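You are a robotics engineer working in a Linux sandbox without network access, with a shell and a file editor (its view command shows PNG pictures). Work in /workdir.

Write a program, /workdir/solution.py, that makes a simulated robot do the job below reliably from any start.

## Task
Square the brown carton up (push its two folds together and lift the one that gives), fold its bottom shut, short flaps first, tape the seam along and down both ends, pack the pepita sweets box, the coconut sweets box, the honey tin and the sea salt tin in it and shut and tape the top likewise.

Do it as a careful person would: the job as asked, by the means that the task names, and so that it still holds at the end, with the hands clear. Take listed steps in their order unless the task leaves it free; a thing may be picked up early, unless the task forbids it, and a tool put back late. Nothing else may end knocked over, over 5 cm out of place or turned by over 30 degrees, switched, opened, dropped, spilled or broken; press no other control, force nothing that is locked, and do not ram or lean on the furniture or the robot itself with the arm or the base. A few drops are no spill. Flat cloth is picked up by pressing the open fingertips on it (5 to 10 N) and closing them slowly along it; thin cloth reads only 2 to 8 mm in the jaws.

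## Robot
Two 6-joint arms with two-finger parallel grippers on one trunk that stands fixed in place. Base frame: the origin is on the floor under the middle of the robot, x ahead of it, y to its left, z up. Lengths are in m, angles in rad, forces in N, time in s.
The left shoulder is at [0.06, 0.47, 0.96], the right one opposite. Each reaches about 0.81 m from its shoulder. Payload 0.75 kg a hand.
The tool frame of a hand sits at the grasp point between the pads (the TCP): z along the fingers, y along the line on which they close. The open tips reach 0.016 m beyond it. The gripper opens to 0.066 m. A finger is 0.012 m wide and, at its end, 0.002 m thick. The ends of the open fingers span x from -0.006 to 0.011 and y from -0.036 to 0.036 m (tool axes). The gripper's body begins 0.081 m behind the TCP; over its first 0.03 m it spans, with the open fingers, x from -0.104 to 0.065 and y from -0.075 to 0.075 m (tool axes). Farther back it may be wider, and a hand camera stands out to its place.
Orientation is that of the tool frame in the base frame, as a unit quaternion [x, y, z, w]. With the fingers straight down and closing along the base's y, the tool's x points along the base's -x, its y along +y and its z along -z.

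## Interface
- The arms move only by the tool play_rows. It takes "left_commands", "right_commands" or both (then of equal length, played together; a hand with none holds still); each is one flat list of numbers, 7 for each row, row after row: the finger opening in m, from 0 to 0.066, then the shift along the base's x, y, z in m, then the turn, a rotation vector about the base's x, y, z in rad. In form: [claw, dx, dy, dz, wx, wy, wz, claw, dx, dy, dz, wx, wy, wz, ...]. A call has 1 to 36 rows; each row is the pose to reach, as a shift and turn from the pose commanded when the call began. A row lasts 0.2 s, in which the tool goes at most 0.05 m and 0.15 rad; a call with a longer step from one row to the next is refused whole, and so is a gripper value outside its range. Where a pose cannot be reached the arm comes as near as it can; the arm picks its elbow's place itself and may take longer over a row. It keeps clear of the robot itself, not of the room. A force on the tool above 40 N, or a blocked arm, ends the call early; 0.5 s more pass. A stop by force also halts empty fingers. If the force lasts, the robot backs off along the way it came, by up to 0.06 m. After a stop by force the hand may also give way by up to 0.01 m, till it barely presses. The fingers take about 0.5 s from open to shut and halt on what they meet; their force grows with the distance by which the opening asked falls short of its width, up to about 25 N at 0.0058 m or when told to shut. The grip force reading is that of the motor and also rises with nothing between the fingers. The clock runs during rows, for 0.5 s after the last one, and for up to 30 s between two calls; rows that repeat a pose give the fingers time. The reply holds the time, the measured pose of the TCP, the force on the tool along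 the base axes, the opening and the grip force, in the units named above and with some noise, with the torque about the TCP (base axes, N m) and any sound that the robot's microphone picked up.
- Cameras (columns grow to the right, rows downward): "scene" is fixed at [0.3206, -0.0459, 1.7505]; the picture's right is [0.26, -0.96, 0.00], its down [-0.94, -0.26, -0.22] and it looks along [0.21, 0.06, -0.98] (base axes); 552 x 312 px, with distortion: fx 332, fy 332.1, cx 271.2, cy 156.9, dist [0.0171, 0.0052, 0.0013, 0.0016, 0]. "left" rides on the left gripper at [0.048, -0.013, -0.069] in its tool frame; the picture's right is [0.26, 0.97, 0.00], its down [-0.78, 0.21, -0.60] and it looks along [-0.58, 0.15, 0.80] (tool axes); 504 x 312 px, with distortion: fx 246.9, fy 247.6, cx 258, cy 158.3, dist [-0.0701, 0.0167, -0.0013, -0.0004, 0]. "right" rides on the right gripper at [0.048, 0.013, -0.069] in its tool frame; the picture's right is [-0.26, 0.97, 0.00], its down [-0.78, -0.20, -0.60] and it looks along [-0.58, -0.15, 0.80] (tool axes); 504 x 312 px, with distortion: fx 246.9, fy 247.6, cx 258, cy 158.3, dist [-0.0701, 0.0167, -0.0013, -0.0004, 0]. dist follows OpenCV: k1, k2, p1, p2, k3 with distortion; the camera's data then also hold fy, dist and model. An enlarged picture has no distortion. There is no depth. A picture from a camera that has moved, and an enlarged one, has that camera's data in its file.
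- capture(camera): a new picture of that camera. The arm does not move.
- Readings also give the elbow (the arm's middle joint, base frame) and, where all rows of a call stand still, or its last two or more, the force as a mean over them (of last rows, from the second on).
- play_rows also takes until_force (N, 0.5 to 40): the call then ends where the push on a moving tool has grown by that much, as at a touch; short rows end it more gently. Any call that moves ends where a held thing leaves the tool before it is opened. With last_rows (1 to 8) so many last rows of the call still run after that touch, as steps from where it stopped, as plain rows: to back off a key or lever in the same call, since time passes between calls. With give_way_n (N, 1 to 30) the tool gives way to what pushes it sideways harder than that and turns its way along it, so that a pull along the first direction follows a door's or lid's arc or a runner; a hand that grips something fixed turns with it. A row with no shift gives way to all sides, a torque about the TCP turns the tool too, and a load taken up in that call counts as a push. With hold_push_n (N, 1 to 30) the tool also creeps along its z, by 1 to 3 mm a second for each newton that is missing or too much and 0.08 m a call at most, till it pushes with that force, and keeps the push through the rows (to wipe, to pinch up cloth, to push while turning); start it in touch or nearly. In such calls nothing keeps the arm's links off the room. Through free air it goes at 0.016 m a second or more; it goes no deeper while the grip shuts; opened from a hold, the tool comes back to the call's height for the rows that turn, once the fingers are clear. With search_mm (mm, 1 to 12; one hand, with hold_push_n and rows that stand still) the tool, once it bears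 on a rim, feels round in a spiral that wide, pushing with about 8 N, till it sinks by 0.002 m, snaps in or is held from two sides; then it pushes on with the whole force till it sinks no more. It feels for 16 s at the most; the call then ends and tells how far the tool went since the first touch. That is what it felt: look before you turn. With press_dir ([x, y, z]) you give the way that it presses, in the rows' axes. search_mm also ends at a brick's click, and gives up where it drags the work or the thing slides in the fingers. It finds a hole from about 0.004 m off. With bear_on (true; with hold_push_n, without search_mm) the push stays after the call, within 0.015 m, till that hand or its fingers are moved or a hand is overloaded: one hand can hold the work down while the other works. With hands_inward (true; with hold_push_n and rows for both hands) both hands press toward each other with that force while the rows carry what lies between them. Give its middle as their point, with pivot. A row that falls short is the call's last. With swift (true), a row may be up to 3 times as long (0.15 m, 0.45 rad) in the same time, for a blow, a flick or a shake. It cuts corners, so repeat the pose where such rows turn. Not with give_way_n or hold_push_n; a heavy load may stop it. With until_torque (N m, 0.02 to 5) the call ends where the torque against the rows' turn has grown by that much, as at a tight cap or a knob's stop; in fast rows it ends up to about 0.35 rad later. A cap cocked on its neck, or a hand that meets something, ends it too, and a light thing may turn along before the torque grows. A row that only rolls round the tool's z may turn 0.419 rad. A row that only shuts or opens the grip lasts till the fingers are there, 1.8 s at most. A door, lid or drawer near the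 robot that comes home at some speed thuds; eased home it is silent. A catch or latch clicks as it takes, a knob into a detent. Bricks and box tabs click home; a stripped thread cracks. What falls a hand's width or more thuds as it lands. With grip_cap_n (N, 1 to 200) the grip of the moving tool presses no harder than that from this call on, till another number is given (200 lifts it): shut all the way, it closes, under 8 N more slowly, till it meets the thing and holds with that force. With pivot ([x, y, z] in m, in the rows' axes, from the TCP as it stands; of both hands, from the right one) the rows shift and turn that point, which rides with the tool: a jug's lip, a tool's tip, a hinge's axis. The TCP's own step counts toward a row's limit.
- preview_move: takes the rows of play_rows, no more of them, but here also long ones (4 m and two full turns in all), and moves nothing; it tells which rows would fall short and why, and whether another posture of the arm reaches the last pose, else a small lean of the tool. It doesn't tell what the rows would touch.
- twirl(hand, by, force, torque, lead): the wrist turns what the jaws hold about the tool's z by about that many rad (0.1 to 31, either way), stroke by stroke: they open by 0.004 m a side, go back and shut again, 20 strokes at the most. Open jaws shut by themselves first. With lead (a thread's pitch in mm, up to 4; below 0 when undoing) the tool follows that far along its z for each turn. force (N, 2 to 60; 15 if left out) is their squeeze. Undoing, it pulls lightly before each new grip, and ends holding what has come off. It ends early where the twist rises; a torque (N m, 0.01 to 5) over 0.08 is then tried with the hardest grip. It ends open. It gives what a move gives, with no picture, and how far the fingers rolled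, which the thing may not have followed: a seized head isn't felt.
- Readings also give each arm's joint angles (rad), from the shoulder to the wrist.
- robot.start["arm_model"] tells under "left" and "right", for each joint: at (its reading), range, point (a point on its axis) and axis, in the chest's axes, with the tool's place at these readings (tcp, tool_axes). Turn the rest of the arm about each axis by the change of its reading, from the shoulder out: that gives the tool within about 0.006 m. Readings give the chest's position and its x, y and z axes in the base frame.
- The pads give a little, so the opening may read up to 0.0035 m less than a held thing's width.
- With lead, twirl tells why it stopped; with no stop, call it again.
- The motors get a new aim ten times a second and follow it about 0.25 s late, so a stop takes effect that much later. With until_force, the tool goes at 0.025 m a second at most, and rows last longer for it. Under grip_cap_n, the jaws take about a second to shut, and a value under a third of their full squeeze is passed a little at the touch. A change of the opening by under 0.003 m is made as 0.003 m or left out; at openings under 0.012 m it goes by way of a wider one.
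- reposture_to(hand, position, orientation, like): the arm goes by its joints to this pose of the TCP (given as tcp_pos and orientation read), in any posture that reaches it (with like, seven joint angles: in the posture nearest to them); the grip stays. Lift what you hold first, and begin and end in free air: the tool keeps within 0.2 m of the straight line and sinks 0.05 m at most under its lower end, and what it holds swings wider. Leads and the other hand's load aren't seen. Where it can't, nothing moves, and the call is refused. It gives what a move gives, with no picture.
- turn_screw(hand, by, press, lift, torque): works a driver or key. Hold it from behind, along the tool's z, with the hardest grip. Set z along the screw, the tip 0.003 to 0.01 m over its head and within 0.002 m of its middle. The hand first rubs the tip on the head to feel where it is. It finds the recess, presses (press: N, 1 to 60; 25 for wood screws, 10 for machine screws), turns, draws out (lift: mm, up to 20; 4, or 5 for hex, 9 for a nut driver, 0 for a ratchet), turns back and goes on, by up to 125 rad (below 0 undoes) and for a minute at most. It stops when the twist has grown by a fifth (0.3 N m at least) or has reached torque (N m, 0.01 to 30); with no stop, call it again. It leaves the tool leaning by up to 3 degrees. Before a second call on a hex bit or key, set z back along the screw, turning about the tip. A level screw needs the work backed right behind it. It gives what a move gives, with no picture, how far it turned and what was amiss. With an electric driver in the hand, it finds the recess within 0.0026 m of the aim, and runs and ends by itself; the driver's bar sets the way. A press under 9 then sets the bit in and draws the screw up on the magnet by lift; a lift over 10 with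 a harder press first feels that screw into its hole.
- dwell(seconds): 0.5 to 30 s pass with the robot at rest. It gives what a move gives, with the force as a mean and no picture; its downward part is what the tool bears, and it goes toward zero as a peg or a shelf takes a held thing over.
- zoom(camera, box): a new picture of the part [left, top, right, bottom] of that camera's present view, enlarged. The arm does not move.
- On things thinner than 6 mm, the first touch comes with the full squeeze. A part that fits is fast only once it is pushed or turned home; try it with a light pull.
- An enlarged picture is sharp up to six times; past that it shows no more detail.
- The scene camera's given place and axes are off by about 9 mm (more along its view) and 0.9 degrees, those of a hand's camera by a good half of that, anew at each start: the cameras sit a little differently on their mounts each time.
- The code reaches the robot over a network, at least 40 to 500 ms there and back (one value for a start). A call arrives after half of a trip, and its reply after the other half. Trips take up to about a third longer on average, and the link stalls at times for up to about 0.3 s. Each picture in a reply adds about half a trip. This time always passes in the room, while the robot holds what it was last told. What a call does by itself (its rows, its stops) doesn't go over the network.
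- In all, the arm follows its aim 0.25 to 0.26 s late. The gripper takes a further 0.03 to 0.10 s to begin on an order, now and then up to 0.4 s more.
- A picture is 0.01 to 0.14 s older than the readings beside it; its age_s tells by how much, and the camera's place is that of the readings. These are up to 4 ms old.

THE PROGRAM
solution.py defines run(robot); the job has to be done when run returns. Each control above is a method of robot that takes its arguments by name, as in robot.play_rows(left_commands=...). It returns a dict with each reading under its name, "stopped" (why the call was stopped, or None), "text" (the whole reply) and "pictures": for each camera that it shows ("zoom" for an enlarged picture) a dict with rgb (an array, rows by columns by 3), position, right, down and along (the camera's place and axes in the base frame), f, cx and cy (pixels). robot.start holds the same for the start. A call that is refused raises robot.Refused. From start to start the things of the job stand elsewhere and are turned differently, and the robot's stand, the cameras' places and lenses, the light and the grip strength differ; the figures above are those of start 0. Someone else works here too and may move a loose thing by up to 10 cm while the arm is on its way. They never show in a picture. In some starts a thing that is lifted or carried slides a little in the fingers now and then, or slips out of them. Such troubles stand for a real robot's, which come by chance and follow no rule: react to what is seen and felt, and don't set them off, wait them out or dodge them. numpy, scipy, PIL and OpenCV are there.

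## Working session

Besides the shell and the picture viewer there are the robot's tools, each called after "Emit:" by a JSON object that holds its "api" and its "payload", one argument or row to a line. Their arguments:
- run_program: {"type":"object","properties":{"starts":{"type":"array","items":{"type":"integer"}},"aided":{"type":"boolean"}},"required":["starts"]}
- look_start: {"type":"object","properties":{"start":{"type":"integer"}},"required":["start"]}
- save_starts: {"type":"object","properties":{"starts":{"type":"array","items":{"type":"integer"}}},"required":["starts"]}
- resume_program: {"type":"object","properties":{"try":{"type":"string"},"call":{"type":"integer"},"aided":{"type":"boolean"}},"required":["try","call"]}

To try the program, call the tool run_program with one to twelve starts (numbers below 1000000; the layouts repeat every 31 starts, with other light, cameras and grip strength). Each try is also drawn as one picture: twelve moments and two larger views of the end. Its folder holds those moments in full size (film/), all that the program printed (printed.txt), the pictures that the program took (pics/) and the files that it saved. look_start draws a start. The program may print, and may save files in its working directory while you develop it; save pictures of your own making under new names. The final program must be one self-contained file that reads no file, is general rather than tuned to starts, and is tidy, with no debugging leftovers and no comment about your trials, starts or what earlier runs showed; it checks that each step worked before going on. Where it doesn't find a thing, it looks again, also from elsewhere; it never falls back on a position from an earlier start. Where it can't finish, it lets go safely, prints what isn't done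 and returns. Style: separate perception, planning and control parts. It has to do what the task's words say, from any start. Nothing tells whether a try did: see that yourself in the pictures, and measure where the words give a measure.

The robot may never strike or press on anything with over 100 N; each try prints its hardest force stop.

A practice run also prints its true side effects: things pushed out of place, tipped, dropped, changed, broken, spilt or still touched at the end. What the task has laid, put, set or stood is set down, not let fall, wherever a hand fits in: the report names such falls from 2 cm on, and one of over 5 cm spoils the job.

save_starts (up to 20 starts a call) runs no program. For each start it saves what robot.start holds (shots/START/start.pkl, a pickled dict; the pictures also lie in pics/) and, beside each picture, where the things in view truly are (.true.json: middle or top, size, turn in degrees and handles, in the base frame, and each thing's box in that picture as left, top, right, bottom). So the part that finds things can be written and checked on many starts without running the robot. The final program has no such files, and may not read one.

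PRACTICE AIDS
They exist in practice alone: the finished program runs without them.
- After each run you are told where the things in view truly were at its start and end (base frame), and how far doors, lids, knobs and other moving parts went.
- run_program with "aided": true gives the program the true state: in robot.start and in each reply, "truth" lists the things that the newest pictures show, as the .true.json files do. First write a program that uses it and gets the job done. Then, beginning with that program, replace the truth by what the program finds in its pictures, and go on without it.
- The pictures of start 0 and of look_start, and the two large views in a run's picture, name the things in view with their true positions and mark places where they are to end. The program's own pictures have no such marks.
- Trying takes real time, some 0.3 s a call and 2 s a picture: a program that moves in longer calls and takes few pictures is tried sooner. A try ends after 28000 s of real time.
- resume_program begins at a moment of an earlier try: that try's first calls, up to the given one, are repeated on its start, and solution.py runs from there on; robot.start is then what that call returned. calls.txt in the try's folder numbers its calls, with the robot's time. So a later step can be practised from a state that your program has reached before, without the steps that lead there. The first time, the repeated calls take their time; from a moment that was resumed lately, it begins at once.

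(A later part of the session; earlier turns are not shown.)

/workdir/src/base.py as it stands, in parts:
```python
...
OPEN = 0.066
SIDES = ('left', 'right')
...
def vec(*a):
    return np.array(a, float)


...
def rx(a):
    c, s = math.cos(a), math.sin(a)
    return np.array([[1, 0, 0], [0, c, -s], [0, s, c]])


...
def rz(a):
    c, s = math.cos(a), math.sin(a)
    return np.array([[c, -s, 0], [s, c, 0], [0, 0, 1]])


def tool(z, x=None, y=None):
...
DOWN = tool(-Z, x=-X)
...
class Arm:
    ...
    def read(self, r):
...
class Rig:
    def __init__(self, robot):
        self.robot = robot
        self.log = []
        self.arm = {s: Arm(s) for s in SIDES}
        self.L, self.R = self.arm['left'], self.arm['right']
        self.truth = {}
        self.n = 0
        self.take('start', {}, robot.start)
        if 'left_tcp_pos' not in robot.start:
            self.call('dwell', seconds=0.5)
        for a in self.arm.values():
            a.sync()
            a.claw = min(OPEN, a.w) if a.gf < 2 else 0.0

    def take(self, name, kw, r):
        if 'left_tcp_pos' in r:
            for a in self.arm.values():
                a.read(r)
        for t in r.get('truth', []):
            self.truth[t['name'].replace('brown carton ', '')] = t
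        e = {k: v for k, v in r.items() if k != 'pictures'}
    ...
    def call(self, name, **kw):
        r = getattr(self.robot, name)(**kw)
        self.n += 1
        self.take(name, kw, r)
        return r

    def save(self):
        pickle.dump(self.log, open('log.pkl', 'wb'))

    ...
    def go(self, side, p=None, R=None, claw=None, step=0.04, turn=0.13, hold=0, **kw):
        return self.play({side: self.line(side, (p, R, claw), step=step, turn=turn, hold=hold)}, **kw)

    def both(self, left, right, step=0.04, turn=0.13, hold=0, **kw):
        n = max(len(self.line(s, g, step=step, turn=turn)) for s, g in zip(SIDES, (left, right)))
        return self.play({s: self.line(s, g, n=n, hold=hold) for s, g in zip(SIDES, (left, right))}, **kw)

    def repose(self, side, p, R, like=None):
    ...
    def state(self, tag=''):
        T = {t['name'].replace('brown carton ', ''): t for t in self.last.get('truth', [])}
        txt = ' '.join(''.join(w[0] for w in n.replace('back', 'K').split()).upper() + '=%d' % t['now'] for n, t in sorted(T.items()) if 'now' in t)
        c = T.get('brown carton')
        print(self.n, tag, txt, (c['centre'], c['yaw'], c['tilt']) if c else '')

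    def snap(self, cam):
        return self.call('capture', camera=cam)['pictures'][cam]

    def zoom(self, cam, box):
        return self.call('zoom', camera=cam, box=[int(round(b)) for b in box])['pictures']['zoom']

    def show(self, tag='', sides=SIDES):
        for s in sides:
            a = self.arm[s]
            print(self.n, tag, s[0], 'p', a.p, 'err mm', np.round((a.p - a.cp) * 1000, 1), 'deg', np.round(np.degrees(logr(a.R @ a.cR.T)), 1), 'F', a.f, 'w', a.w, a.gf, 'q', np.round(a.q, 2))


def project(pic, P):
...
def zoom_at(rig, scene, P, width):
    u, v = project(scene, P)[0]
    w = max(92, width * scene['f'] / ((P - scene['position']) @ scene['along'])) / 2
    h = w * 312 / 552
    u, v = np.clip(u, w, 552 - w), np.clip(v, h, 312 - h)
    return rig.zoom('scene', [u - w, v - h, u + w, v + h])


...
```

View /tmp/a.png

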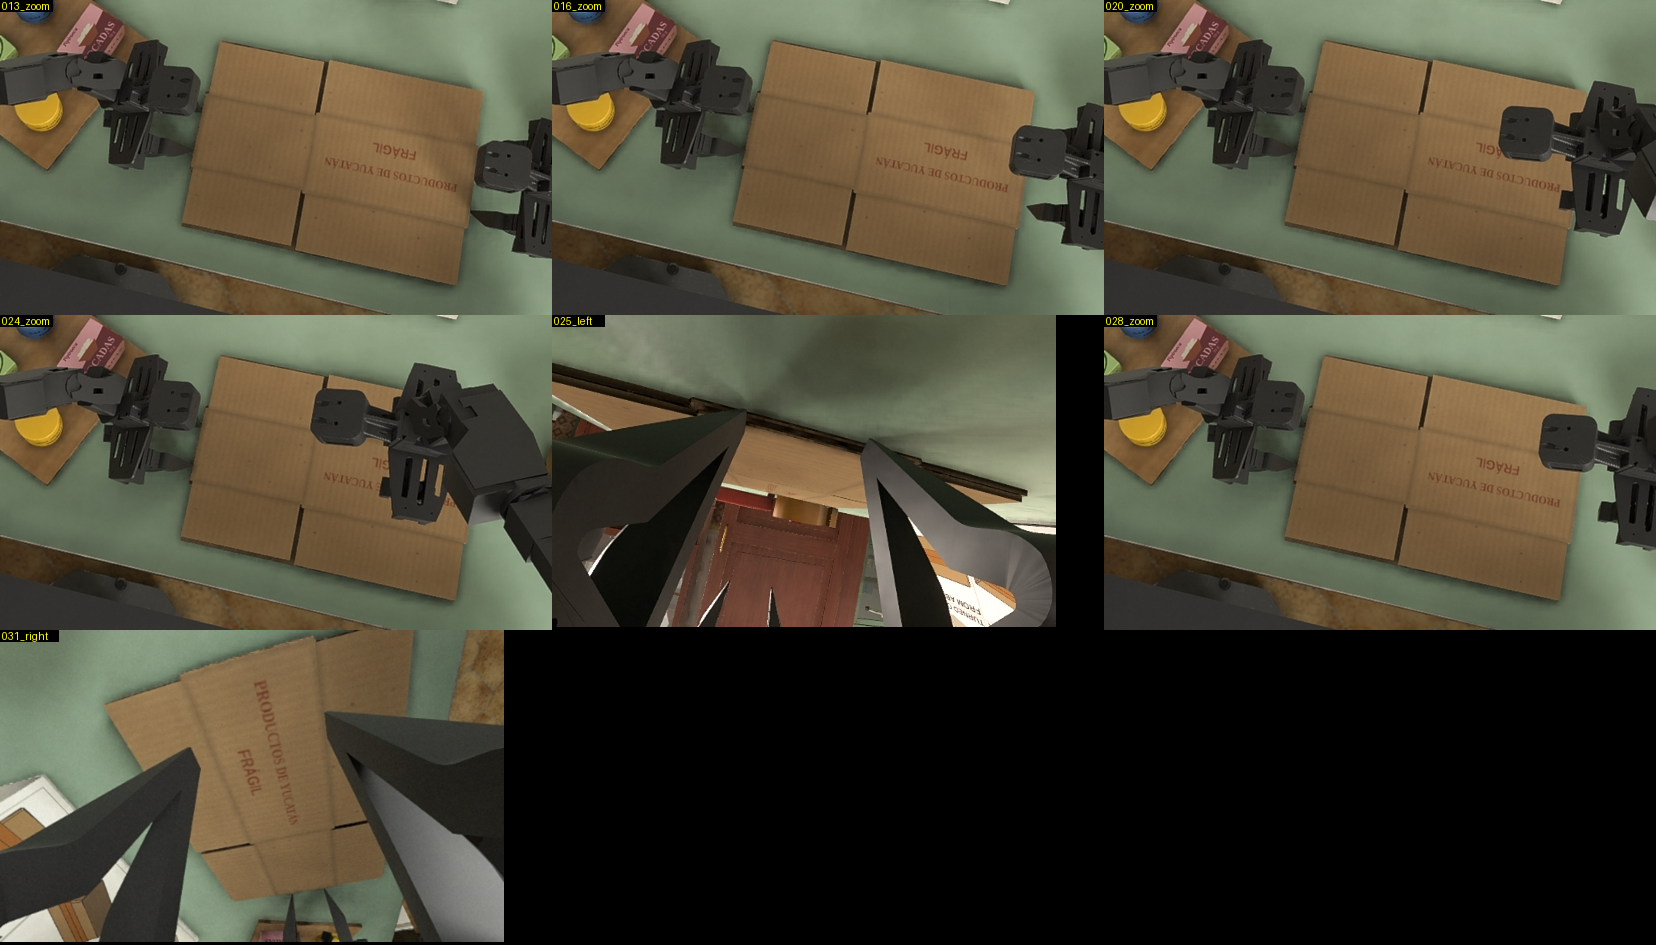

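```bash
cd /workdir; python3 - <<'E'
s=open('src/base.py').read()
s=s.replace('''            a.claw = min(OPEN, a.w) if a.gf < 2 else 0.0
''','''            a.claw = min(OPEN, a.w) if a.gf < 2 else 0.0
        if RESUME:
            self.mem, self.truth = RESUME['mem'], {**RESUME['alltruth'], **self.truth}
            for s, a in self.arm.items():
                a.claw, a.cp, a.cR = RESUME['cmd'][s]
        else:
            self.mem['sc'] = {k: v for k, v in robot.start['pictures']['scene'].items() if k != 'rgb'}
''')
s=s.replace('''        self.n = 0
''','''        self.n = RESUME['n'] if RESUME else 0
        self.mem = {}
''')
s=s.replace('''        r = getattr(self.robot, name)(**kw)
''','''        self.mark()
        r = getattr(self.robot, name)(**kw)
''')
s=s.replace('''    def save(self):
''','''    def mark(self):
        if hasattr(self.L, 'claw'):
            self.log[-1].update(pickle.loads(pickle.dumps(dict(mem=self.mem, alltruth=self.truth, cmd={s: (a.claw, a.cp, a.cR) for s, a in self.arm.items()}))))

    def save(self):
        self.mark()
''')
open('src/base.py','w').write(s)
E
cat > tools/mk <<'E'
#!/usr/bin/env python3
"""mk exp.py [lib.py ...] [run:call]  -> solution.py"""
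import sys, glob, pickle, base64, zlib, py_compile, os
os.chdir('/workdir')
files = [a for a in sys.argv[1:] if a.endswith('.py')]
res = [a for a in sys.argv[1:] if ':' in a]
head = 'RESUME = None\n'
if res:
    run, n = res[0].split(':')
    d = glob.glob('runs/%03d_*' % int(run))[0]
    e = [e for e in pickle.load(open(d + '/log.pkl', 'rb')) if e['n'] == int(n)][0]
    blob = base64.b64encode(zlib.compress(pickle.dumps({k: e[k] for k in ('mem', 'alltruth', 'cmd', 'n')})))
    head = 'import pickle, base64, zlib\nRESUME = pickle.loads(zlib.decompress(base64.b64decode(%r)))\n' % blob
open('solution.py', 'w').write(head + ''.join(open(f).read() for f in ['src/base.py'] + files[1:] + files[:1]))
py_compile.compile('solution.py', doraise=True)
E
cat > exp/e3.py <<'E'

def main(rig):
    sc = rig.mem['sc']
    c = np.array(rig.truth['brown carton']['centre']); c[2] = 0.73
    for s in SIDES: rig.repose(s, rig.arm[s].p + Z * 0.01, DOWN)
    RL = tool(vec(0.0, -0.68, -0.73), x=-Z)
    RR = tool(vec(0, 0.4, -0.9), x=-Y)
    pl = c + vec(0, 0.12, 0.021); pr = c + vec(0, -0.26, 0.021)
    rig.both((pl + Z * 0.1, RL, 0.05), (pr + Z * 0.1, RR, 0.05))
    rig.both((pl,), (pr,))
    for i in range(12):
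        rig.go('right', rig.R.cp + Y * 0.006); print(rig.L.f, rig.L.p, rig.R.f, rig.R.p, rig.R.cp)
        if rig.R.f[1] < -8: break
    rig.state()
    p0 = rig.R.cp.copy()
    for a in (5, 10, 20, 35, 50, 65, 80, 90):
        t = math.radians(a)
        rig.go('right', p0 + 0.14 * vec(0, 1 - math.cos(t), math.sin(t)) - Z * 0.015 * math.sin(t), rx(-0.4 * min(1, a / 90)) @ RR, step=0.01)
        print(rig.L.f, rig.R.f, rig.R.p, end=' '); rig.state(a)
        if a in (20, 50, 90): zoom_at(rig, sc, c, 0.7)
    rig.snap('left')
    rig.go('right', rig.R.cp + vec(0, -0.12, 0), step=0.01)
    zoom_at(rig, sc, c, 0.7); rig.state()
    rig.call('dwell', seconds=5)
    rig.snap('right'); rig.state()
E
tools/mk exp/e3.py
```

```text
(no output)
```

Emit:
{"api": "run_program", "payload": {
  "starts": [15],
  "aided": true
}}

```text
start 15: the program ran to its end; ended at 36 s after 26 calls; force stops 0; side effects: none; picture: runs/006_start15/film.png
truly, at the start (base frame, m): brown carton middle [0.39, -0.21, 0.732], turned -90.0 degrees; pepita sweets box middle [0.404, 0.182, 0.753], turned -28.0 degrees; brown carton inside top [0.345, -0.21, 0.803], turned -90.0 degrees; coconut sweets box middle [0.461, 0.052, 0.758], turned -20.0 degrees; honey tin middle [0.365, 0.094, 0.759], turned -24.0 degrees; sea salt tin middle [0.5, 0.14, 0.759], turned -24.0 degrees; parts board middle [0.43, 0.118, 0.734], turned -24.0 degrees; brown carton back wall middle [0.39, -0.35, 0.741], turned to 178.0 degrees (shut 90.0, open 0.0); brown carton back top flap middle [0.476, -0.35, 0.741], turned to 0.0 degrees (shut 90.0, open 0.0); brown carton front top flap middle [0.476, -0.21, 0.732], turned to 0.0 degrees (shut 90.0, open 0.0); brown carton left wall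 middle [0.39, -0.18, 0.738], turned to 2.0 degrees (shut 90.0, open 0.0); brown carton left top flap middle [0.472, -0.18, 0.738], turned to 0.0 degrees (shut 90.0, open 0.0); brown carton back bottom flap middle [0.304, -0.35, 0.741], turned to 0.0 degrees (shut 90.0, open 0.0); brown carton front bottom flap middle [0.304, -0.21, 0.732], turned to 0.0 degrees (shut 90.0, open 0.0); brown carton left bottom flap middle [0.308, -0.18, 0.738], turned to 0.0 degrees (shut 90.0, open 0.0); carton leaflet middle [0.72, -0.18, 0.863], turned -90.0 degrees
truly, at the end (base frame, m): brown carton middle [0.395, -0.2, 0.732], turned -90.0 degrees; pepita sweets box middle [0.404, 0.182, 0.753], turned -28.0 degrees; brown carton inside top [0.351, -0.201, 0.803], turned -90.0 degrees; coconut sweets box middle [0.461, 0.052, 0.758], turned -20.0 degrees; honey tin middle [0.365, 0.094, 0.759], turned -24.0 degrees; sea salt tin middle [0.5, 0.14, 0.759], turned -24.0 degrees; brown carton left wall middle [0.395, -0.17, 0.738], turned to 2.0 degrees (shut 90.0, open 0.0); brown carton left bottom flap middle [0.313, -0.171, 0.738], turned to 0.1 degrees (shut 90.0, open 0.0); brown carton left top flap middle [0.478, -0.17, 0.738], turned to 0.1 degrees (shut 90.0, open 0.0); brown carton front bottom flap middle [0.309, -0.201, 0.732], turned to 0.0 degrees (shut 90.0, open 0.0); brown carton right wall middle [0.396, -0.371, 0.734], turned to 2.0 degrees (shut 90.0, open 0.0); brown carton front top flap middle [0.482, -0.2, 0.732], turned to -0.0 degrees (shut 90.0, open 0.0); brown carton back wall middle [0.396, -0.34, 0.741], turned to 178.0 degrees (shut 90.0, open 0.0); brown carton back bottom flap middle [0.31, -0.341, 0.74], turned to 0.3 degrees (shut 90.0,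 open 0.0); brown carton right top flap middle [0.479, -0.37, 0.734], turned to 0.2 degrees (shut 90.0, open 0.0); brown carton back top flap middle [0.482, -0.34, 0.74], turned to 0.2 degrees (shut 90.0, open 0.0)
truly, parts that move: brown carton back wall turns from 90 (shut) to 0 (open) degrees: 178 at the start, 178 to 178 on the way, 178 at the end; brown carton back top flap turns from 90 (shut) to 0 (open) degrees: 0 at the start, 0 to 0.2 on the way, 0.2 at the end; brown carton front top flap turns from 90 (shut) to 0 (open) degrees: 0 at the start, 0 to 0 on the way, -0 at the end; brown carton left wall turns from 90 (shut) to 0 (open) degrees: 2 at the start, 2 to 2 on the way, 2 at the end; brown carton left top flap turns from 90 (shut) to 0 (open) degrees: 0 at the start, 0 to 0.1 on the way, 0.1 at the end; brown carton back bottom flap turns from 90 (shut) to 0 (open) degrees: 0 at the start, 0 to 0.3 on the way, 0.3 at the end; brown carton front bottom flap turns from 90 (shut) to 0 (open) degrees: 0 at the start, 0 to 0 on the way, 0 at the end; brown carton left bottom flap turns from 90 (shut) to 0 (open) degrees: 0 at the start, 0 to 0.1 on the way, 0.1 at the end
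[-6.1 10.4 14.6] [ 0.3885 -0.0909  0.753 ] [-0.1 -0.2  1.3] [ 0.3886 -0.4643  0.7492] [ 0.39  -0.464  0.751]
[-6.6 10.5 14.8] [ 0.3886 -0.091   0.753 ] [ 0.4 -0.2 -1. ] [ 0.388  -0.459   0.7487] [ 0.39  -0.458  0.751]
[-5.9  9.5 14.6] [ 0.3887 -0.0911  0.7529] [-1.3 -3.   6.6] [ 0.3883 -0.4586  0.7484] [ 0.39  -0.452  0.751]
[-5.5 10.1 13.9] [ 0.3888 -0.0913  0.753 ] [ 0.7 -3.3  3.3] [ 0.39   -0.4509  0.7482] [ 0.39  -0.446  0.751]
[-5.6  8.  11.9] [ 0.3889 -0.0914  0.7529] [ 0.6 -6.1  8.1] [ 0.391  -0.4506  0.7483] [ 0.39  -0.44   0.751]
[-5.   8.5 13.4] [ 0.3888 -0.0916  0.7529] [-1.4 -9.1  9.4] [ 0.3912 -0.4506  0.7483] [ 0.39  -0.434  0.751]
10  KBF=0 KTF=0 KW=178 FBF=0 FTF=0 LBF=0 LTF=0 LW=2 ([0.389, -0.204, 0.732], -90.0, 0)
[-5.8 12.7 14.8] [ 1.9 -8.9 -2.6] [ 0.3899 -0.4501  0.7547] 11 5 KBF=0 KTF=0 KW=178 FBF=0 FTF=0 LBF=0 LTF=0 LW=2 ([0.389, -0.204, 0.734], -90.0, 1)
[-6.3 11.6 16.5] [ 0.8 -9.8 -1.6] [ 0.3891 -0.4495  0.7646] 12 10 KBF=0 KTF=0 KW=178 FBF=0 FTF=0 LBF=0 LTF=0 LW=2 ([0.388, -0.204, 0.737], -90.0, 3)
[-5.5 11.6 14.7] [  0.6 -11.6  -0.5] [ 0.3906 -0.4472  0.7862] 13 20 KBF=0 KTF=0 KW=178 FBF=0 FTF=0 LBF=0 LTF=0 LW=2 ([0.389, -0.203, 0.743], -90.0, 7)
[-5.4 13.8 16.5] [  0.8 -18.3   2. ] [ 0.3892 -0.442   0.814 ] 15 35 KBF=0 KTF=0 KW=178 FBF=0 FTF=0 LBF=0 LTF=0 LW=2 ([0.389, -0.202, 0.751], -90.0, 11)
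[-7.6 17.9 18.7] [ -1.7 -28.1   5.5] [ 0.3903 -0.435   0.8384] 16 50 KBF=0 KTF=0 KW=178 FBF=0 FTF=0 LBF=0 LTF=0 LW=2 ([0.389, -0.2, 0.758], -90.0, 15)
18 STOP stopped in row 4 (right hand): the arm was blocked (hand on something outside); the commanded pose is now the measured one
[-1.1  1.7  1.4] [ 0.5 -0.3  1.5] [ 0.3974 -0.4287  0.8492] 18 65 KBF=0 KTF=0 KW=178 FBF=0 FTF=0 LBF=0 LTF=0 LW=2 ([0.395, -0.195, 0.761], -90.0, 17)
[0.9 0.9 0.3] [-1.6 -1.1 -0.2] [ 0.3846 -0.3213  0.87  ] 19 80 KBF=0 KTF=0 KW=178 FBF=0 FTF=0 LBF=0 LTF=0 LW=2 ([0.395, -0.2, 0.732], -90.0, 0)
[-0.2 -0.1  0. ] [-2.4 -0.4 -0.4] [ 0.3857 -0.2984  0.8706] 20 90 KBF=0 KTF=0 KW=178 FBF=0 FTF=0 LBF=0 LTF=0 LW=2 ([0.395, -0.2, 0.732], -90.0, 0)
24  KBF=0 KTF=0 KW=178 FBF=0 FTF=0 LBF=0 LTF=0 LW=2 ([0.395, -0.2, 0.732], -90.0, 0)
26  KBF=0 KTF=0 KW=178 FBF=0 FTF=0 LBF=0 LTF=0 LW=2 RTF=0 RW=2 ([0.395, -0.2, 0.732], -90.0, 0)
```

```bash
cd /workdir; tools/last
```

```text
runs/006_start15
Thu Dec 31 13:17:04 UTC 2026
```

View /tmp/a.png

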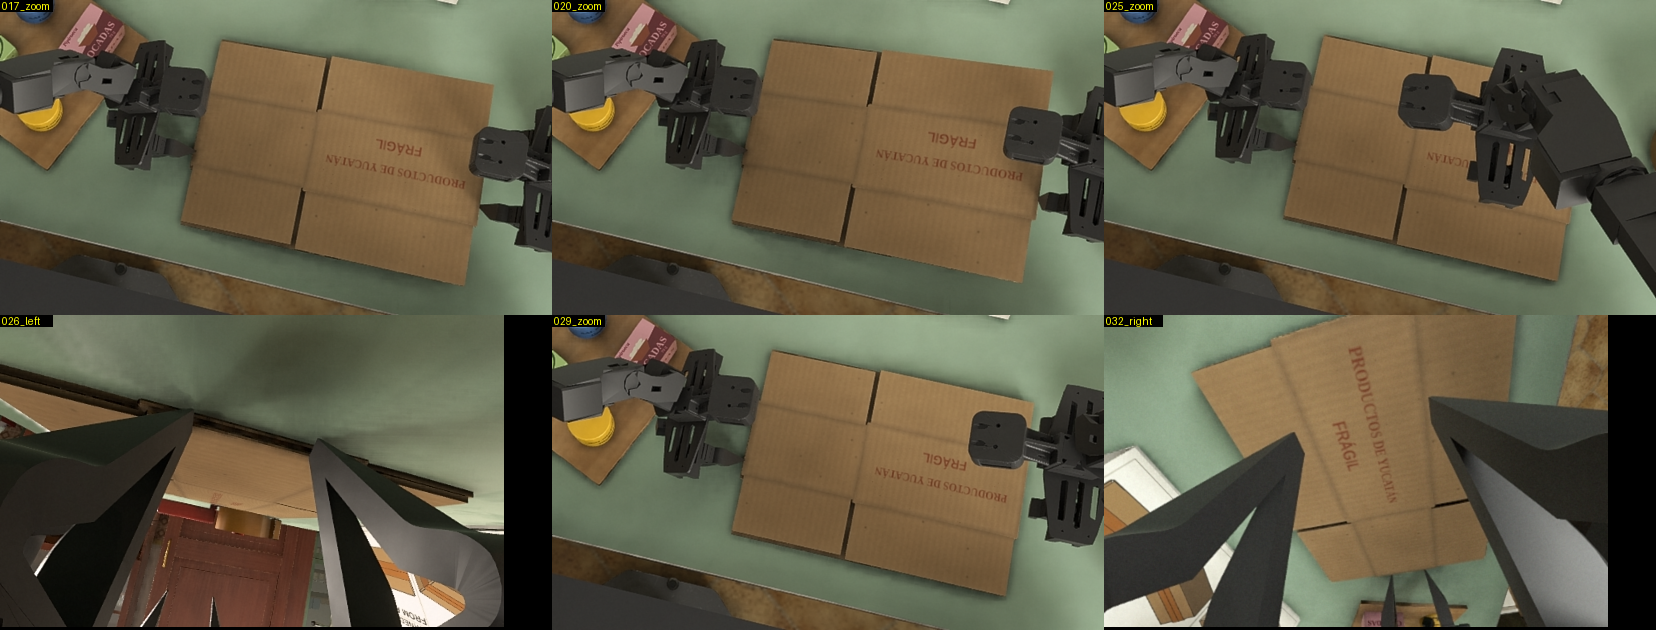

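```bash
cd /workdir; sed -i "s/'=%d' % t\['now'\]/'=%g' % (t['now'] if 'wall' in n else round(t['now']))/" src/base.py
python3 - <<'E'
s=open('/workdir/src/base.py').read()
s=s.replace("for n, t in sorted(T.items()) if 'now' in t)","for n, t in sorted(T.items()) if 'now' in t and abs(t['now']) > 1)")
open('/workdir/src/base.py','w').write(s)
E
cat > exp/e3.py <<'E'

def main(rig):
    sc = rig.mem['sc']
    c = np.array(rig.truth['brown carton']['centre']); c[2] = 0.73
    for s in SIDES: rig.repose(s, rig.arm[s].p + Z * 0.01, DOWN)
    RL = tool(vec(0.0, -0.68, -0.73), x=-X)
    RR = tool(vec(0, 0.0, -0.9), x=-Y)
    pl = c + vec(0, 0.118, 0.014); pr = c + vec(0, -0.26, 0.02)
    rig.both((pl + Z * 0.1, RL, 0.0), (pr + Z * 0.1, RR, 0.05))
    rig.both((pl,), (pr,)); rig.show()
    rig.zoom('right', [170, 60, 350, 172])
    for i in range(12):
        rig.go('right', rig.R.cp + Y * 0.005); print(rig.L.f, rig.L.p, rig.R.f, rig.R.p, end=' '); rig.state()
        if rig.R.f[1] < -25: break
    p0 = rig.R.cp.copy()
    for i in range(6):
        rig.go('right', rig.R.cp + Z * 0.005 + Y * 0.001); print(rig.L.f, rig.L.p, rig.R.f, rig.R.p, end=' '); rig.state()
    rig.snap('left')
    rig.snap('right')
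    rig.zoom('right', [170, 60, 350, 172])
    rig.zoom('left', [170, 60, 350, 172])
    zoom_at(rig, sc, c, 0.7); rig.state()
E
tools/mk exp/e3.py
```

```text
(no output)
```

Emit:
{"api": "run_program", "payload": {
  "starts": [15],
  "aided": true
}}

```text
start 15: the program ran to its end; ended at 26 s after 28 calls; force stops 0; side effects: pc carton is still touched; pc carton back is still touched; picture: runs/007_start15/film.png
truly, at the start (base frame, m): brown carton middle [0.39, -0.21, 0.732], turned -90.0 degrees; pepita sweets box middle [0.404, 0.182, 0.753], turned -28.0 degrees; brown carton inside top [0.345, -0.21, 0.803], turned -90.0 degrees; coconut sweets box middle [0.461, 0.052, 0.758], turned -20.0 degrees; honey tin middle [0.365, 0.094, 0.759], turned -24.0 degrees; sea salt tin middle [0.5, 0.14, 0.759], turned -24.0 degrees; parts board middle [0.43, 0.118, 0.734], turned -24.0 degrees; brown carton back wall middle [0.39, -0.35, 0.741], turned to 178.0 degrees (shut 90.0, open 0.0); brown carton back top flap middle [0.476, -0.35, 0.741], turned to 0.0 degrees (shut 90.0, open 0.0); brown carton front top flap middle [0.476, -0.21, 0.732], turned to 0.0 degrees (shut 90.0, open 0.0); brown carton left wall middle [0.39, -0.18, 0.738], turned to 2.0 degrees (shut 90.0, open 0.0); brown carton left top flap middle [0.472, -0.18, 0.738], turned to 0.0 degrees (shut 90.0, open 0.0); brown carton back bottom flap middle [0.304, -0.35, 0.741], turned to 0.0 degrees (shut 90.0, open 0.0); brown carton front bottom flap middle [0.304, -0.21, 0.732], turned to 0.0 degrees (shut 90.0, open 0.0); brown carton left bottom flap middle [0.308, -0.18, 0.738], turned to 0.0 degrees (shut 90.0, open 0.0); carton leaflet middle [0.72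, -0.18, 0.863], turned -90.0 degrees
truly, at the end (base frame, m): brown carton middle [0.396, -0.201, 0.739], turned -92.0 degrees; pepita sweets box middle [0.404, 0.182, 0.753], turned -28.0 degrees; brown carton inside top [0.353, -0.195, 0.811], turned -92.0 degrees; coconut sweets box middle [0.461, 0.052, 0.758], turned -20.0 degrees; honey tin middle [0.365, 0.094, 0.759], turned -24.0 degrees; sea salt tin middle [0.5, 0.14, 0.759], turned -24.0 degrees; brown carton right wall middle [0.389, -0.371, 0.751], turned to 2.0 degrees (shut 90.0, open 0.0); brown carton left wall middle [0.398, -0.171, 0.743], turned to 2.0 degrees (shut 90.0, open 0.0); brown carton back wall middle [0.391, -0.34, 0.755], turned to 178.0 degrees (shut 90.0, open 0.0); brown carton left bottom flap middle [0.315, -0.167, 0.744], turned to 0.0 degrees (shut 90.0, open 0.0); brown carton right bottom flap middle [0.307, -0.367, 0.752], turned to -0.0 degrees (shut 90.0, open 0.0); brown carton right top flap middle [0.472, -0.374, 0.75], turned to 0.4 degrees (shut 90.0, open 0.0); brown carton left top flap middle [0.48, -0.174, 0.742], turned to -0.2 degrees (shut 90.0, open 0.0); brown carton back bottom flap middle [0.304, -0.336, 0.757], turned to 0.0 degrees (shut 90.0, open 0.0); brown carton front bottom flap middle [0.31, -0.197, 0.74], turned to -0.0 degrees (shut 90.0, open 0.0); brown carton back top flap middle [0.477, -0.344, 0.754], turned to 0.0 degrees (shut 90.0, open 0.0)
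truly, parts that move: brown carton back wall turns from 90 (shut) to 0 (open) degrees: 178 at the start, 178 to 178 on the way, 178 at the end; brown carton back top flap turns from 90 (shut) to 0 (open) degrees: 0 at the start, 0 to 0 on the way, 0 at the end; brown carton front top flap turns from 90 (shut) to 0 (open) degrees: 0 at the start, 0 to 0.7 on the way, 0.7 at the end; brown carton left wall turns from 90 (shut) to 0 (open) degrees: 2 at the start, 2 to 2 on the way, 2 at the end; brown carton left top flap turns from 90 (shut) to 0 (open) degrees: 0 at the start, -0.2 to 0 on the way, -0.2 at the end; brown carton back bottom flap turns from 90 (shut) to 0 (open) degrees: 0 at the start, 0 to 0 on the way, 0 at the end; brown carton front bottom flap turns from 90 (shut) to 0 (open) degrees: 0 at the start, 0 to 0 on the way, -0 at the end; brown carton left bottom flap turns from 90 (shut) to 0 (open) degrees: 0 at the start, 0 to 0 on the way, 0 at the end
-90.0, 0)
[-7.  10.8 14.8] [ 0.3869 -0.0936  0.7468] [ 0.7 -1.   0.4] [ 0.3889 -0.4615  0.7485] 7  KW=178 LW=2 RW=2 ([0.39, -0.21, 0.732], -90.0, 0)
[-6.5 10.9 15.3] [ 0.3869 -0.0938  0.7468] [0.8 0.  0.2] [ 0.3884 -0.4562  0.7485] 8  KW=178 LW=2 RW=2 ([0.39, -0.21, 0.732], -90.0, 0)
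[-5.9 11.2 14.8] [ 0.387  -0.0938  0.7468] [ 0.3 -1.8  0.8] [ 0.3882 -0.4533  0.7482] 9  KW=178 LW=2 RW=2 ([0.39, -0.208, 0.732], -90.0, 0)
[-4.   6.8 12.1] [ 0.3882 -0.0943  0.7468] [-1.5 -4.7  1. ] [ 0.388  -0.4528  0.7478] 10  KW=178 LW=2 RW=2 ([0.39, -0.208, 0.732], -90.0, 0)
[-3.9  7.5 13.3] [ 0.3884 -0.0944  0.7467] [-0.6 -6.8  4.3] [ 0.388  -0.4525  0.7478] 11  KW=178 LW=2 RW=2 ([0.39, -0.208, 0.732], -90.0, 0)
[-3.4  9.6 13.1] [ 0.3884 -0.0944  0.7467] [ -0.4 -10.3   4.5] [ 0.388  -0.4525  0.7478] 12  KW=178 LW=2 RW=2 ([0.39, -0.208, 0.732], -90.0, 0)
[-4.1  9.7 13.4] [ 0.3888 -0.0943  0.7467] [ -0.9 -13.1   2.6] [ 0.3877 -0.4523  0.7478] 13  KW=178 LW=2 RW=2 ([0.39, -0.208, 0.732], -90.0, 0)
[-5.  12.3 15.7] [ 0.3898 -0.0936  0.7468] [ -1.7 -16.5   5. ] [ 0.3874 -0.4517  0.7477] 14  KW=178 LW=2 RW=2 ([0.39, -0.207, 0.732], -90.0, 0)
[-4.9 11.6 16.9] [ 0.3919 -0.0924  0.7468] [ -1.7 -16.7   5.8] [ 0.3872 -0.4502  0.7476] 15  KW=178 LW=2 RW=2 ([0.392, -0.206, 0.732], -91.0, 0)
[-5.4 12.7 16.6] [ 0.3941 -0.091   0.7468] [ -4.4 -19.7   8.7] [ 0.3867 -0.449   0.7476] 16  KW=178 LW=2 RW=2 ([0.393, -0.205, 0.732], -91.0, 0)
[-5.  15.3 17.7] [ 0.3967 -0.0893  0.7468] [ -2.8 -22.3   8.1] [ 0.3866 -0.4471  0.7477] 17  KW=178 LW=2 RW=2 ([0.395, -0.203, 0.732], -92.0, 0)
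[-4.8 15.9 16.6] [ 0.3984 -0.0886  0.7469] [ -0.9 -20.8   3.5] [ 0.3861 -0.4465  0.7479] 18  KW=178 LW=2 RW=2 ([0.396, -0.202, 0.733], -92.0, 0)
[-6.  14.6 17.1] [ 0.3988 -0.0882  0.7469] [ -0.5 -21.1   0. ] [ 0.3844 -0.4458  0.7494] 19  KW=178 LW=2 RW=2 ([0.396, -0.202, 0.733], -92.0, 1)
[-5.1 14.2 17. ] [ 0.3989 -0.0881  0.7468] [ -0.1 -20.4  -1.3] [ 0.3843 -0.4458  0.7546] 20  KW=178 LW=2 RW=2 ([0.396, -0.202, 0.734], -92.0, 1)
[-4.5 15.3 16.3] [ 0.3989 -0.088   0.7467] [  0.1 -21.6  -0.6] [ 0.3843 -0.4452  0.7591] 21  KW=178 LW=2 RW=2 ([0.396, -0.202, 0.736], -92.0, 2)
[-6.  16.1 17.3] [ 0.399  -0.0879  0.7467] [ -0.7 -22.1  -0.6] [ 0.3843 -0.445   0.7644] 22  KW=178 LW=2 RW=2 ([0.396, -0.201, 0.737], -93.0, 3)
[-5.1 16.3 16.6] [ 0.3991 -0.0878  0.7467] [  0.1 -21.6   0.3] [ 0.3846 -0.4444  0.7688] 23  KW=178 LW=2 RW=2 ([0.396, -0.201, 0.738], -92.0, 3)
28  KW=178 LW=2 RW=2 ([0.396, -0.201, 0.739], -92.0, 3)
```

```bash
cd /workdir; tools/last; head -5 runs/007*/printed.txt | cut -c1-160
```

```text
runs/007_start15
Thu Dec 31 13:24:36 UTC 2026
4  l p [ 0.386  -0.0924  0.7469] err mm [-4.  -0.4  2.9] deg [ 0.4  0.7 -0.3] F [-4.9  7.4 11.5] w 0.0 25.4 q [0.92 1.04 1.12 0.92 0.56 0.22]
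4  r p [ 0.3902 -0.4674  0.7503] err mm [0.2 2.6 0.3] deg [-0.1  0.2 -0.2] F [0.9 0.3 1.1] w 0.0499 0.0 q [ 0.01  0.43  2.18 -0.    0.54 -1.56]
[-7.4 12.4 14.9] [ 0.3868 -0.0935  0.7468] [0.7 0.6 1. ] [ 0.3894 -0.4652  0.7491] 6  KW=178 LW=2 RW=2 ([0.39, -0.21, 0.732], -90.0, 0)
[-7.  10.8 14.8] [ 0.3869 -0.0936  0.7468] [ 0.7 -1.   0.4] [ 0.3889 -0.4615  0.7485] 7  KW=178 LW=2 RW=2 ([0.39, -0.21, 0.732], -90.0, 0)
[-6.5 10.9 15.3] [ 0.3869 -0.0938  0.7468] [0.8 0.  0.2] [ 0.3884 -0.4562  0.7485] 8  KW=178 LW=2 RW=2 ([0.39, -0.21, 0.732], -90.0, 0)
```

View /tmp/a.png

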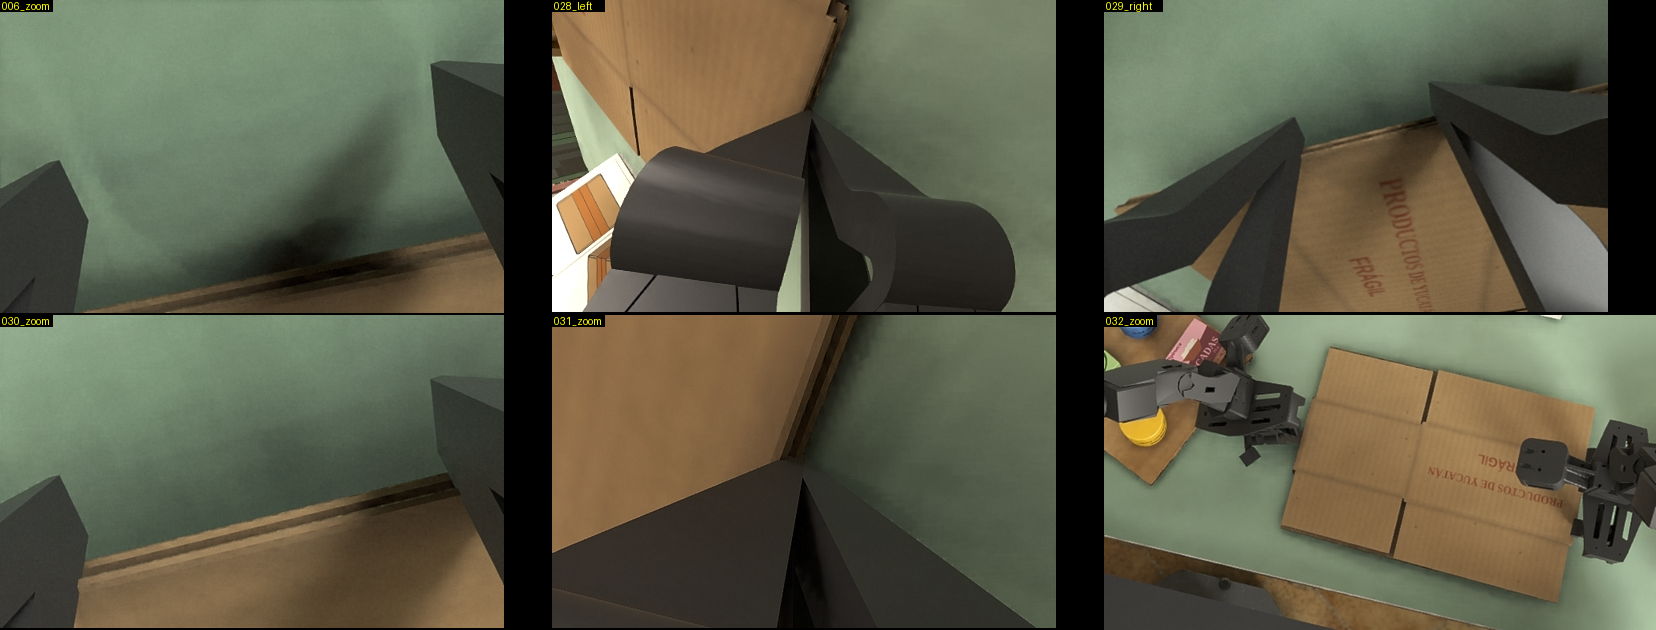

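```bash
cd /workdir; cat >> src/base.py <<'E'


def hand_zoom(rig, side, P, half=45):
    pic = rig.snap(side)
    u, v = project(pic, P)[0]
    h = half * 312 / 504
    u, v = np.clip(u, half, 504 - half), np.clip(v, h, 312 - h)
    return rig.zoom(side, [u - half, v - h, u + half, v + h])
E
cat > exp/e4.py <<'E'

def main(rig):
    sc = rig.mem['sc']
    t = rig.truth['brown carton']
    c = np.array(t['centre']); c[2] = 0.73
    C = rz(math.radians(t['yaw'] + 90))
    for s in SIDES: rig.repose(s, rig.arm[s].p + Z * 0.01, DOWN)
    RR = C @ tool(vec(0.68, 0.0, -0.73), x=-Z)
    pr = c + C @ vec(-0.10, -0.285, 0.035)
    rig.go('right', pr + Z * 0.1, RR)
    rig.go('right', pr)
    hand_zoom(rig, 'right', c + C @ vec(-0.05, -0.24, 0.008), 60)
    rig.go('right', c + C @ vec(-0.135, -0.285, 0.03))
    rig.go('right', c + C @ vec(-0.135, -0.255, 0.026))
    hand_zoom(rig, 'right', c + C @ vec(-0.1, -0.24, 0.008), 42)
    rig.go('right', c + C @ vec(-0.135, -0.08, 0.028))
    hand_zoom(rig, 'right', c + C @ vec(-0.12, -0.07, 0.008), 130)
    rig.go('right', c + C @ vec(-0.135, 0.09, 0.028))
    hand_zoom(rig, 'right', c + C @ vec(-0.1, 0.1, 0.004), 42)
E
tools/mk exp/e4.py
```

```text
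(no output)
```

Emit:
{"api": "run_program", "payload": {
  "starts": [17],
  "aided": true
}}

```text
start 17: the program ran to its end; ended at 14 s after 16 calls; force stops 0; side effects: pc carton back is still touched; pc carton back bottom is still touched; picture: runs/008_start17/film.png
truly, at the start (base frame, m): brown carton middle [0.518, -0.129, 0.732], turned -97.0 degrees; pepita sweets box middle [0.486, 0.239, 0.753], turned -34.0 degrees; brown carton inside top [0.474, -0.123, 0.803], turned -97.0 degrees; coconut sweets box middle [0.529, 0.103, 0.758], turned -26.0 degrees; honey tin middle [0.438, 0.156, 0.759], turned -30.0 degrees; sea salt tin middle [0.577, 0.186, 0.759], turned -30.0 degrees; parts board middle [0.505, 0.172, 0.734], turned -30.0 degrees; brown carton front bottom flap middle [0.433, -0.118, 0.732], turned to 0.0 degrees (shut 90.0, open 0.0); brown carton left bottom flap middle [0.441, -0.089, 0.738], turned to 0.0 degrees (shut 90.0, open 0.0); brown carton back bottom flap middle [0.415, -0.257, 0.741], turned to 0.0 degrees (shut 90.0, open 0.0); brown carton left wall middle [0.522, -0.099, 0.738], turned to 2.0 degrees (shut 90.0, open 0.0); brown carton back wall middle [0.501, -0.268, 0.741], turned to 178.0 degrees (shut 90.0, open 0.0); brown carton left top flap middle [0.604, -0.11, 0.738], turned to 0.0 degrees (shut 90.0, open 0.0); brown carton front top flap middle [0.604, -0.14, 0.732], turned to 0.0 degrees (shut 90.0, open 0.0); brown carton back top flap middle [0.586, -0.279, 0.741], turned to 0.0 degrees (shut 90.0, open 0.0)
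truly, at the end (base frame, m): brown carton middle [0.595, -0.118, 0.735], turned 178.0 degrees; pepita sweets box middle [0.486, 0.239, 0.753], turned -34.0 degrees; brown carton inside top [0.594, -0.073, 0.807], turned 178.0 degrees; coconut sweets box middle [0.529, 0.103, 0.758], turned -26.0 degrees; honey tin middle [0.438, 0.156, 0.759], turned -30.0 degrees; sea salt tin middle [0.577, 0.186, 0.759], turned -30.0 degrees; brown carton back bottom flap middle [0.458, -0.026, 0.739], turned to 0.5 degrees (shut 90.0, open 0.0); brown carton back wall middle [0.455, -0.113, 0.739], turned to 178.0 degrees (shut 90.0, open 0.0); brown carton back top flap middle [0.451, -0.199, 0.739], turned to 0.0 degrees (shut 90.0, open 0.0); brown carton front bottom flap middle [0.598, -0.032, 0.735], turned to 0.0 degrees (shut 90.0, open 0.0); brown carton left bottom flap middle [0.628, -0.037, 0.743], turned to 0.0 degrees (shut 90.0, open 0.0); brown carton left wall middle [0.624, -0.119, 0.743], turned to 2.0 degrees (shut 90.0, open 0.0); brown carton front top flap middle [0.591, -0.204, 0.735], turned to 0.0 degrees (shut 90.0, open 0.0); parts board middle [0.505, 0.172, 0.734], turned -30.0 degrees; brown carton left top flap middle [0.621, -0.201, 0.743], turned to 0.0 degrees (shut 90.0, open 0.0); carton leaflet middle [0.864, -0.115, 0.863], turned -82.0 degrees
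truly, parts that move: brown carton front bottom flap turns from 90 (shut) to 0 (open) degrees: 0 at the start, 0 to 0 on the way, 0 at the end; brown carton left bottom flap turns from 90 (shut) to 0 (open) degrees: 0 at the start, 0 to 0 on the way, 0 at the end; brown carton back bottom flap turns from 90 (shut) to 0 (open) degrees: 0 at the start, 0 to 0.5 on the way, 0.5 at the end; brown carton left wall turns from 90 (shut) to 0 (open) degrees: 2 at the start, 2 to 2 on the way, 2 at the end; brown carton back wall turns from 90 (shut) to 0 (open) degrees: 178 at the start, 178 to 178 on the way, 178 at the end; brown carton left top flap turns from 90 (shut) to 0 (open) degrees: 0 at the start, 0 to 0 on the way, 0 at the end; brown carton front top flap turns from 90 (shut) to 0 (open) degrees: 0 at the start, 0 to 0 on the way, 0 at the end; brown carton back top flap turns from 90 (shut) to 0 (open) degrees: 0 at the start, 0 to 0 on the way, 0 at the end
```

```bash
cd /workdir; tools/last
```

```text
runs/008_start17
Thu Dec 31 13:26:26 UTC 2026
```

View /tmp/a.png

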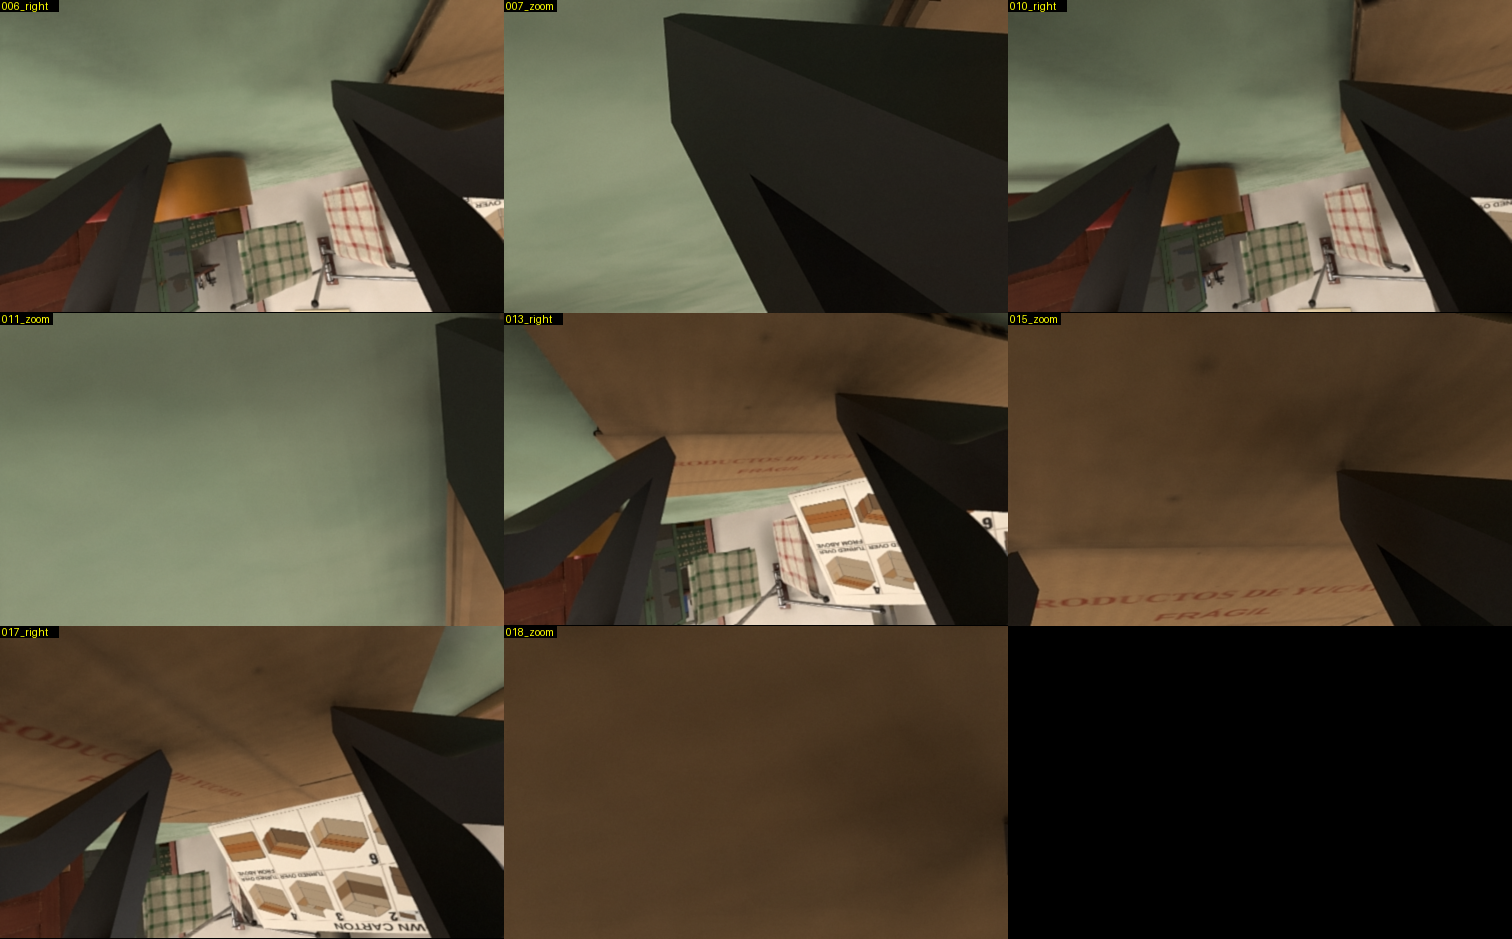

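```bash
cd /workdir; cat > exp/e4.py <<'E'

def frame(rig):
    t = rig.truth['brown carton']
    c = np.array(t['centre']); c[2] = 0.73
    return c, rz(math.radians(t['yaw'] + 90))

def main(rig):
    sc = rig.mem['sc']
    for s in SIDES: rig.repose(s, rig.arm[s].p + Z * 0.01, DOWN)
    for pitch, h in ((50, 0.0), (50, 0.002), (50, 0.004)):
        c, C = frame(rig)
        a = math.radians(pitch)
        RL = C @ tool(vec(0.0, -0.68, -0.73), x=-X)
        RR = C @ tool(vec(0, math.cos(a), -math.sin(a)), x=-Y)
        pl = c + C @ vec(-0.005, 0.118, 0.016); pr = c + C @ vec(0, -0.265, 0.02 + h)
        if h == 0: rig.both((pl + Z * 0.1, RL, 0.0), (pr + Z * 0.1, RR, 0.05))
        rig.both((pl,), (pr,))
        for i in range(12):
            rig.go('right', rig.R.cp + C @ Y * 0.008 + Z * (pr[2] - rig.R.p[2]) * 0.5)
            if rig.R.f[1] < -27: break
        print(h, rig.L.f, rig.L.p, rig.R.f, rig.R.p, end=' '); rig.state()
        rig.zoom('right', [150, 50, 370, 186])
        rig.go('right', rig.R.cp + Z * 0.025, step=0.004, hold=5); print(rig.R.f, rig.R.p, end=' '); rig.state()
        if rig.truth['left wall']['now'] > 3: break
        rig.go('right', rig.R.cp - Z * 0.025, step=0.01)
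        rig.go('right', pr - C @ Y * 0.005)
        rig.go('left', pl + Z * 0.02 + C @ Y * 0.01)
    zoom_at(rig, sc, c, 0.7); rig.state()
E
tools/mk exp/e4.py
```

```text
(no output)
```

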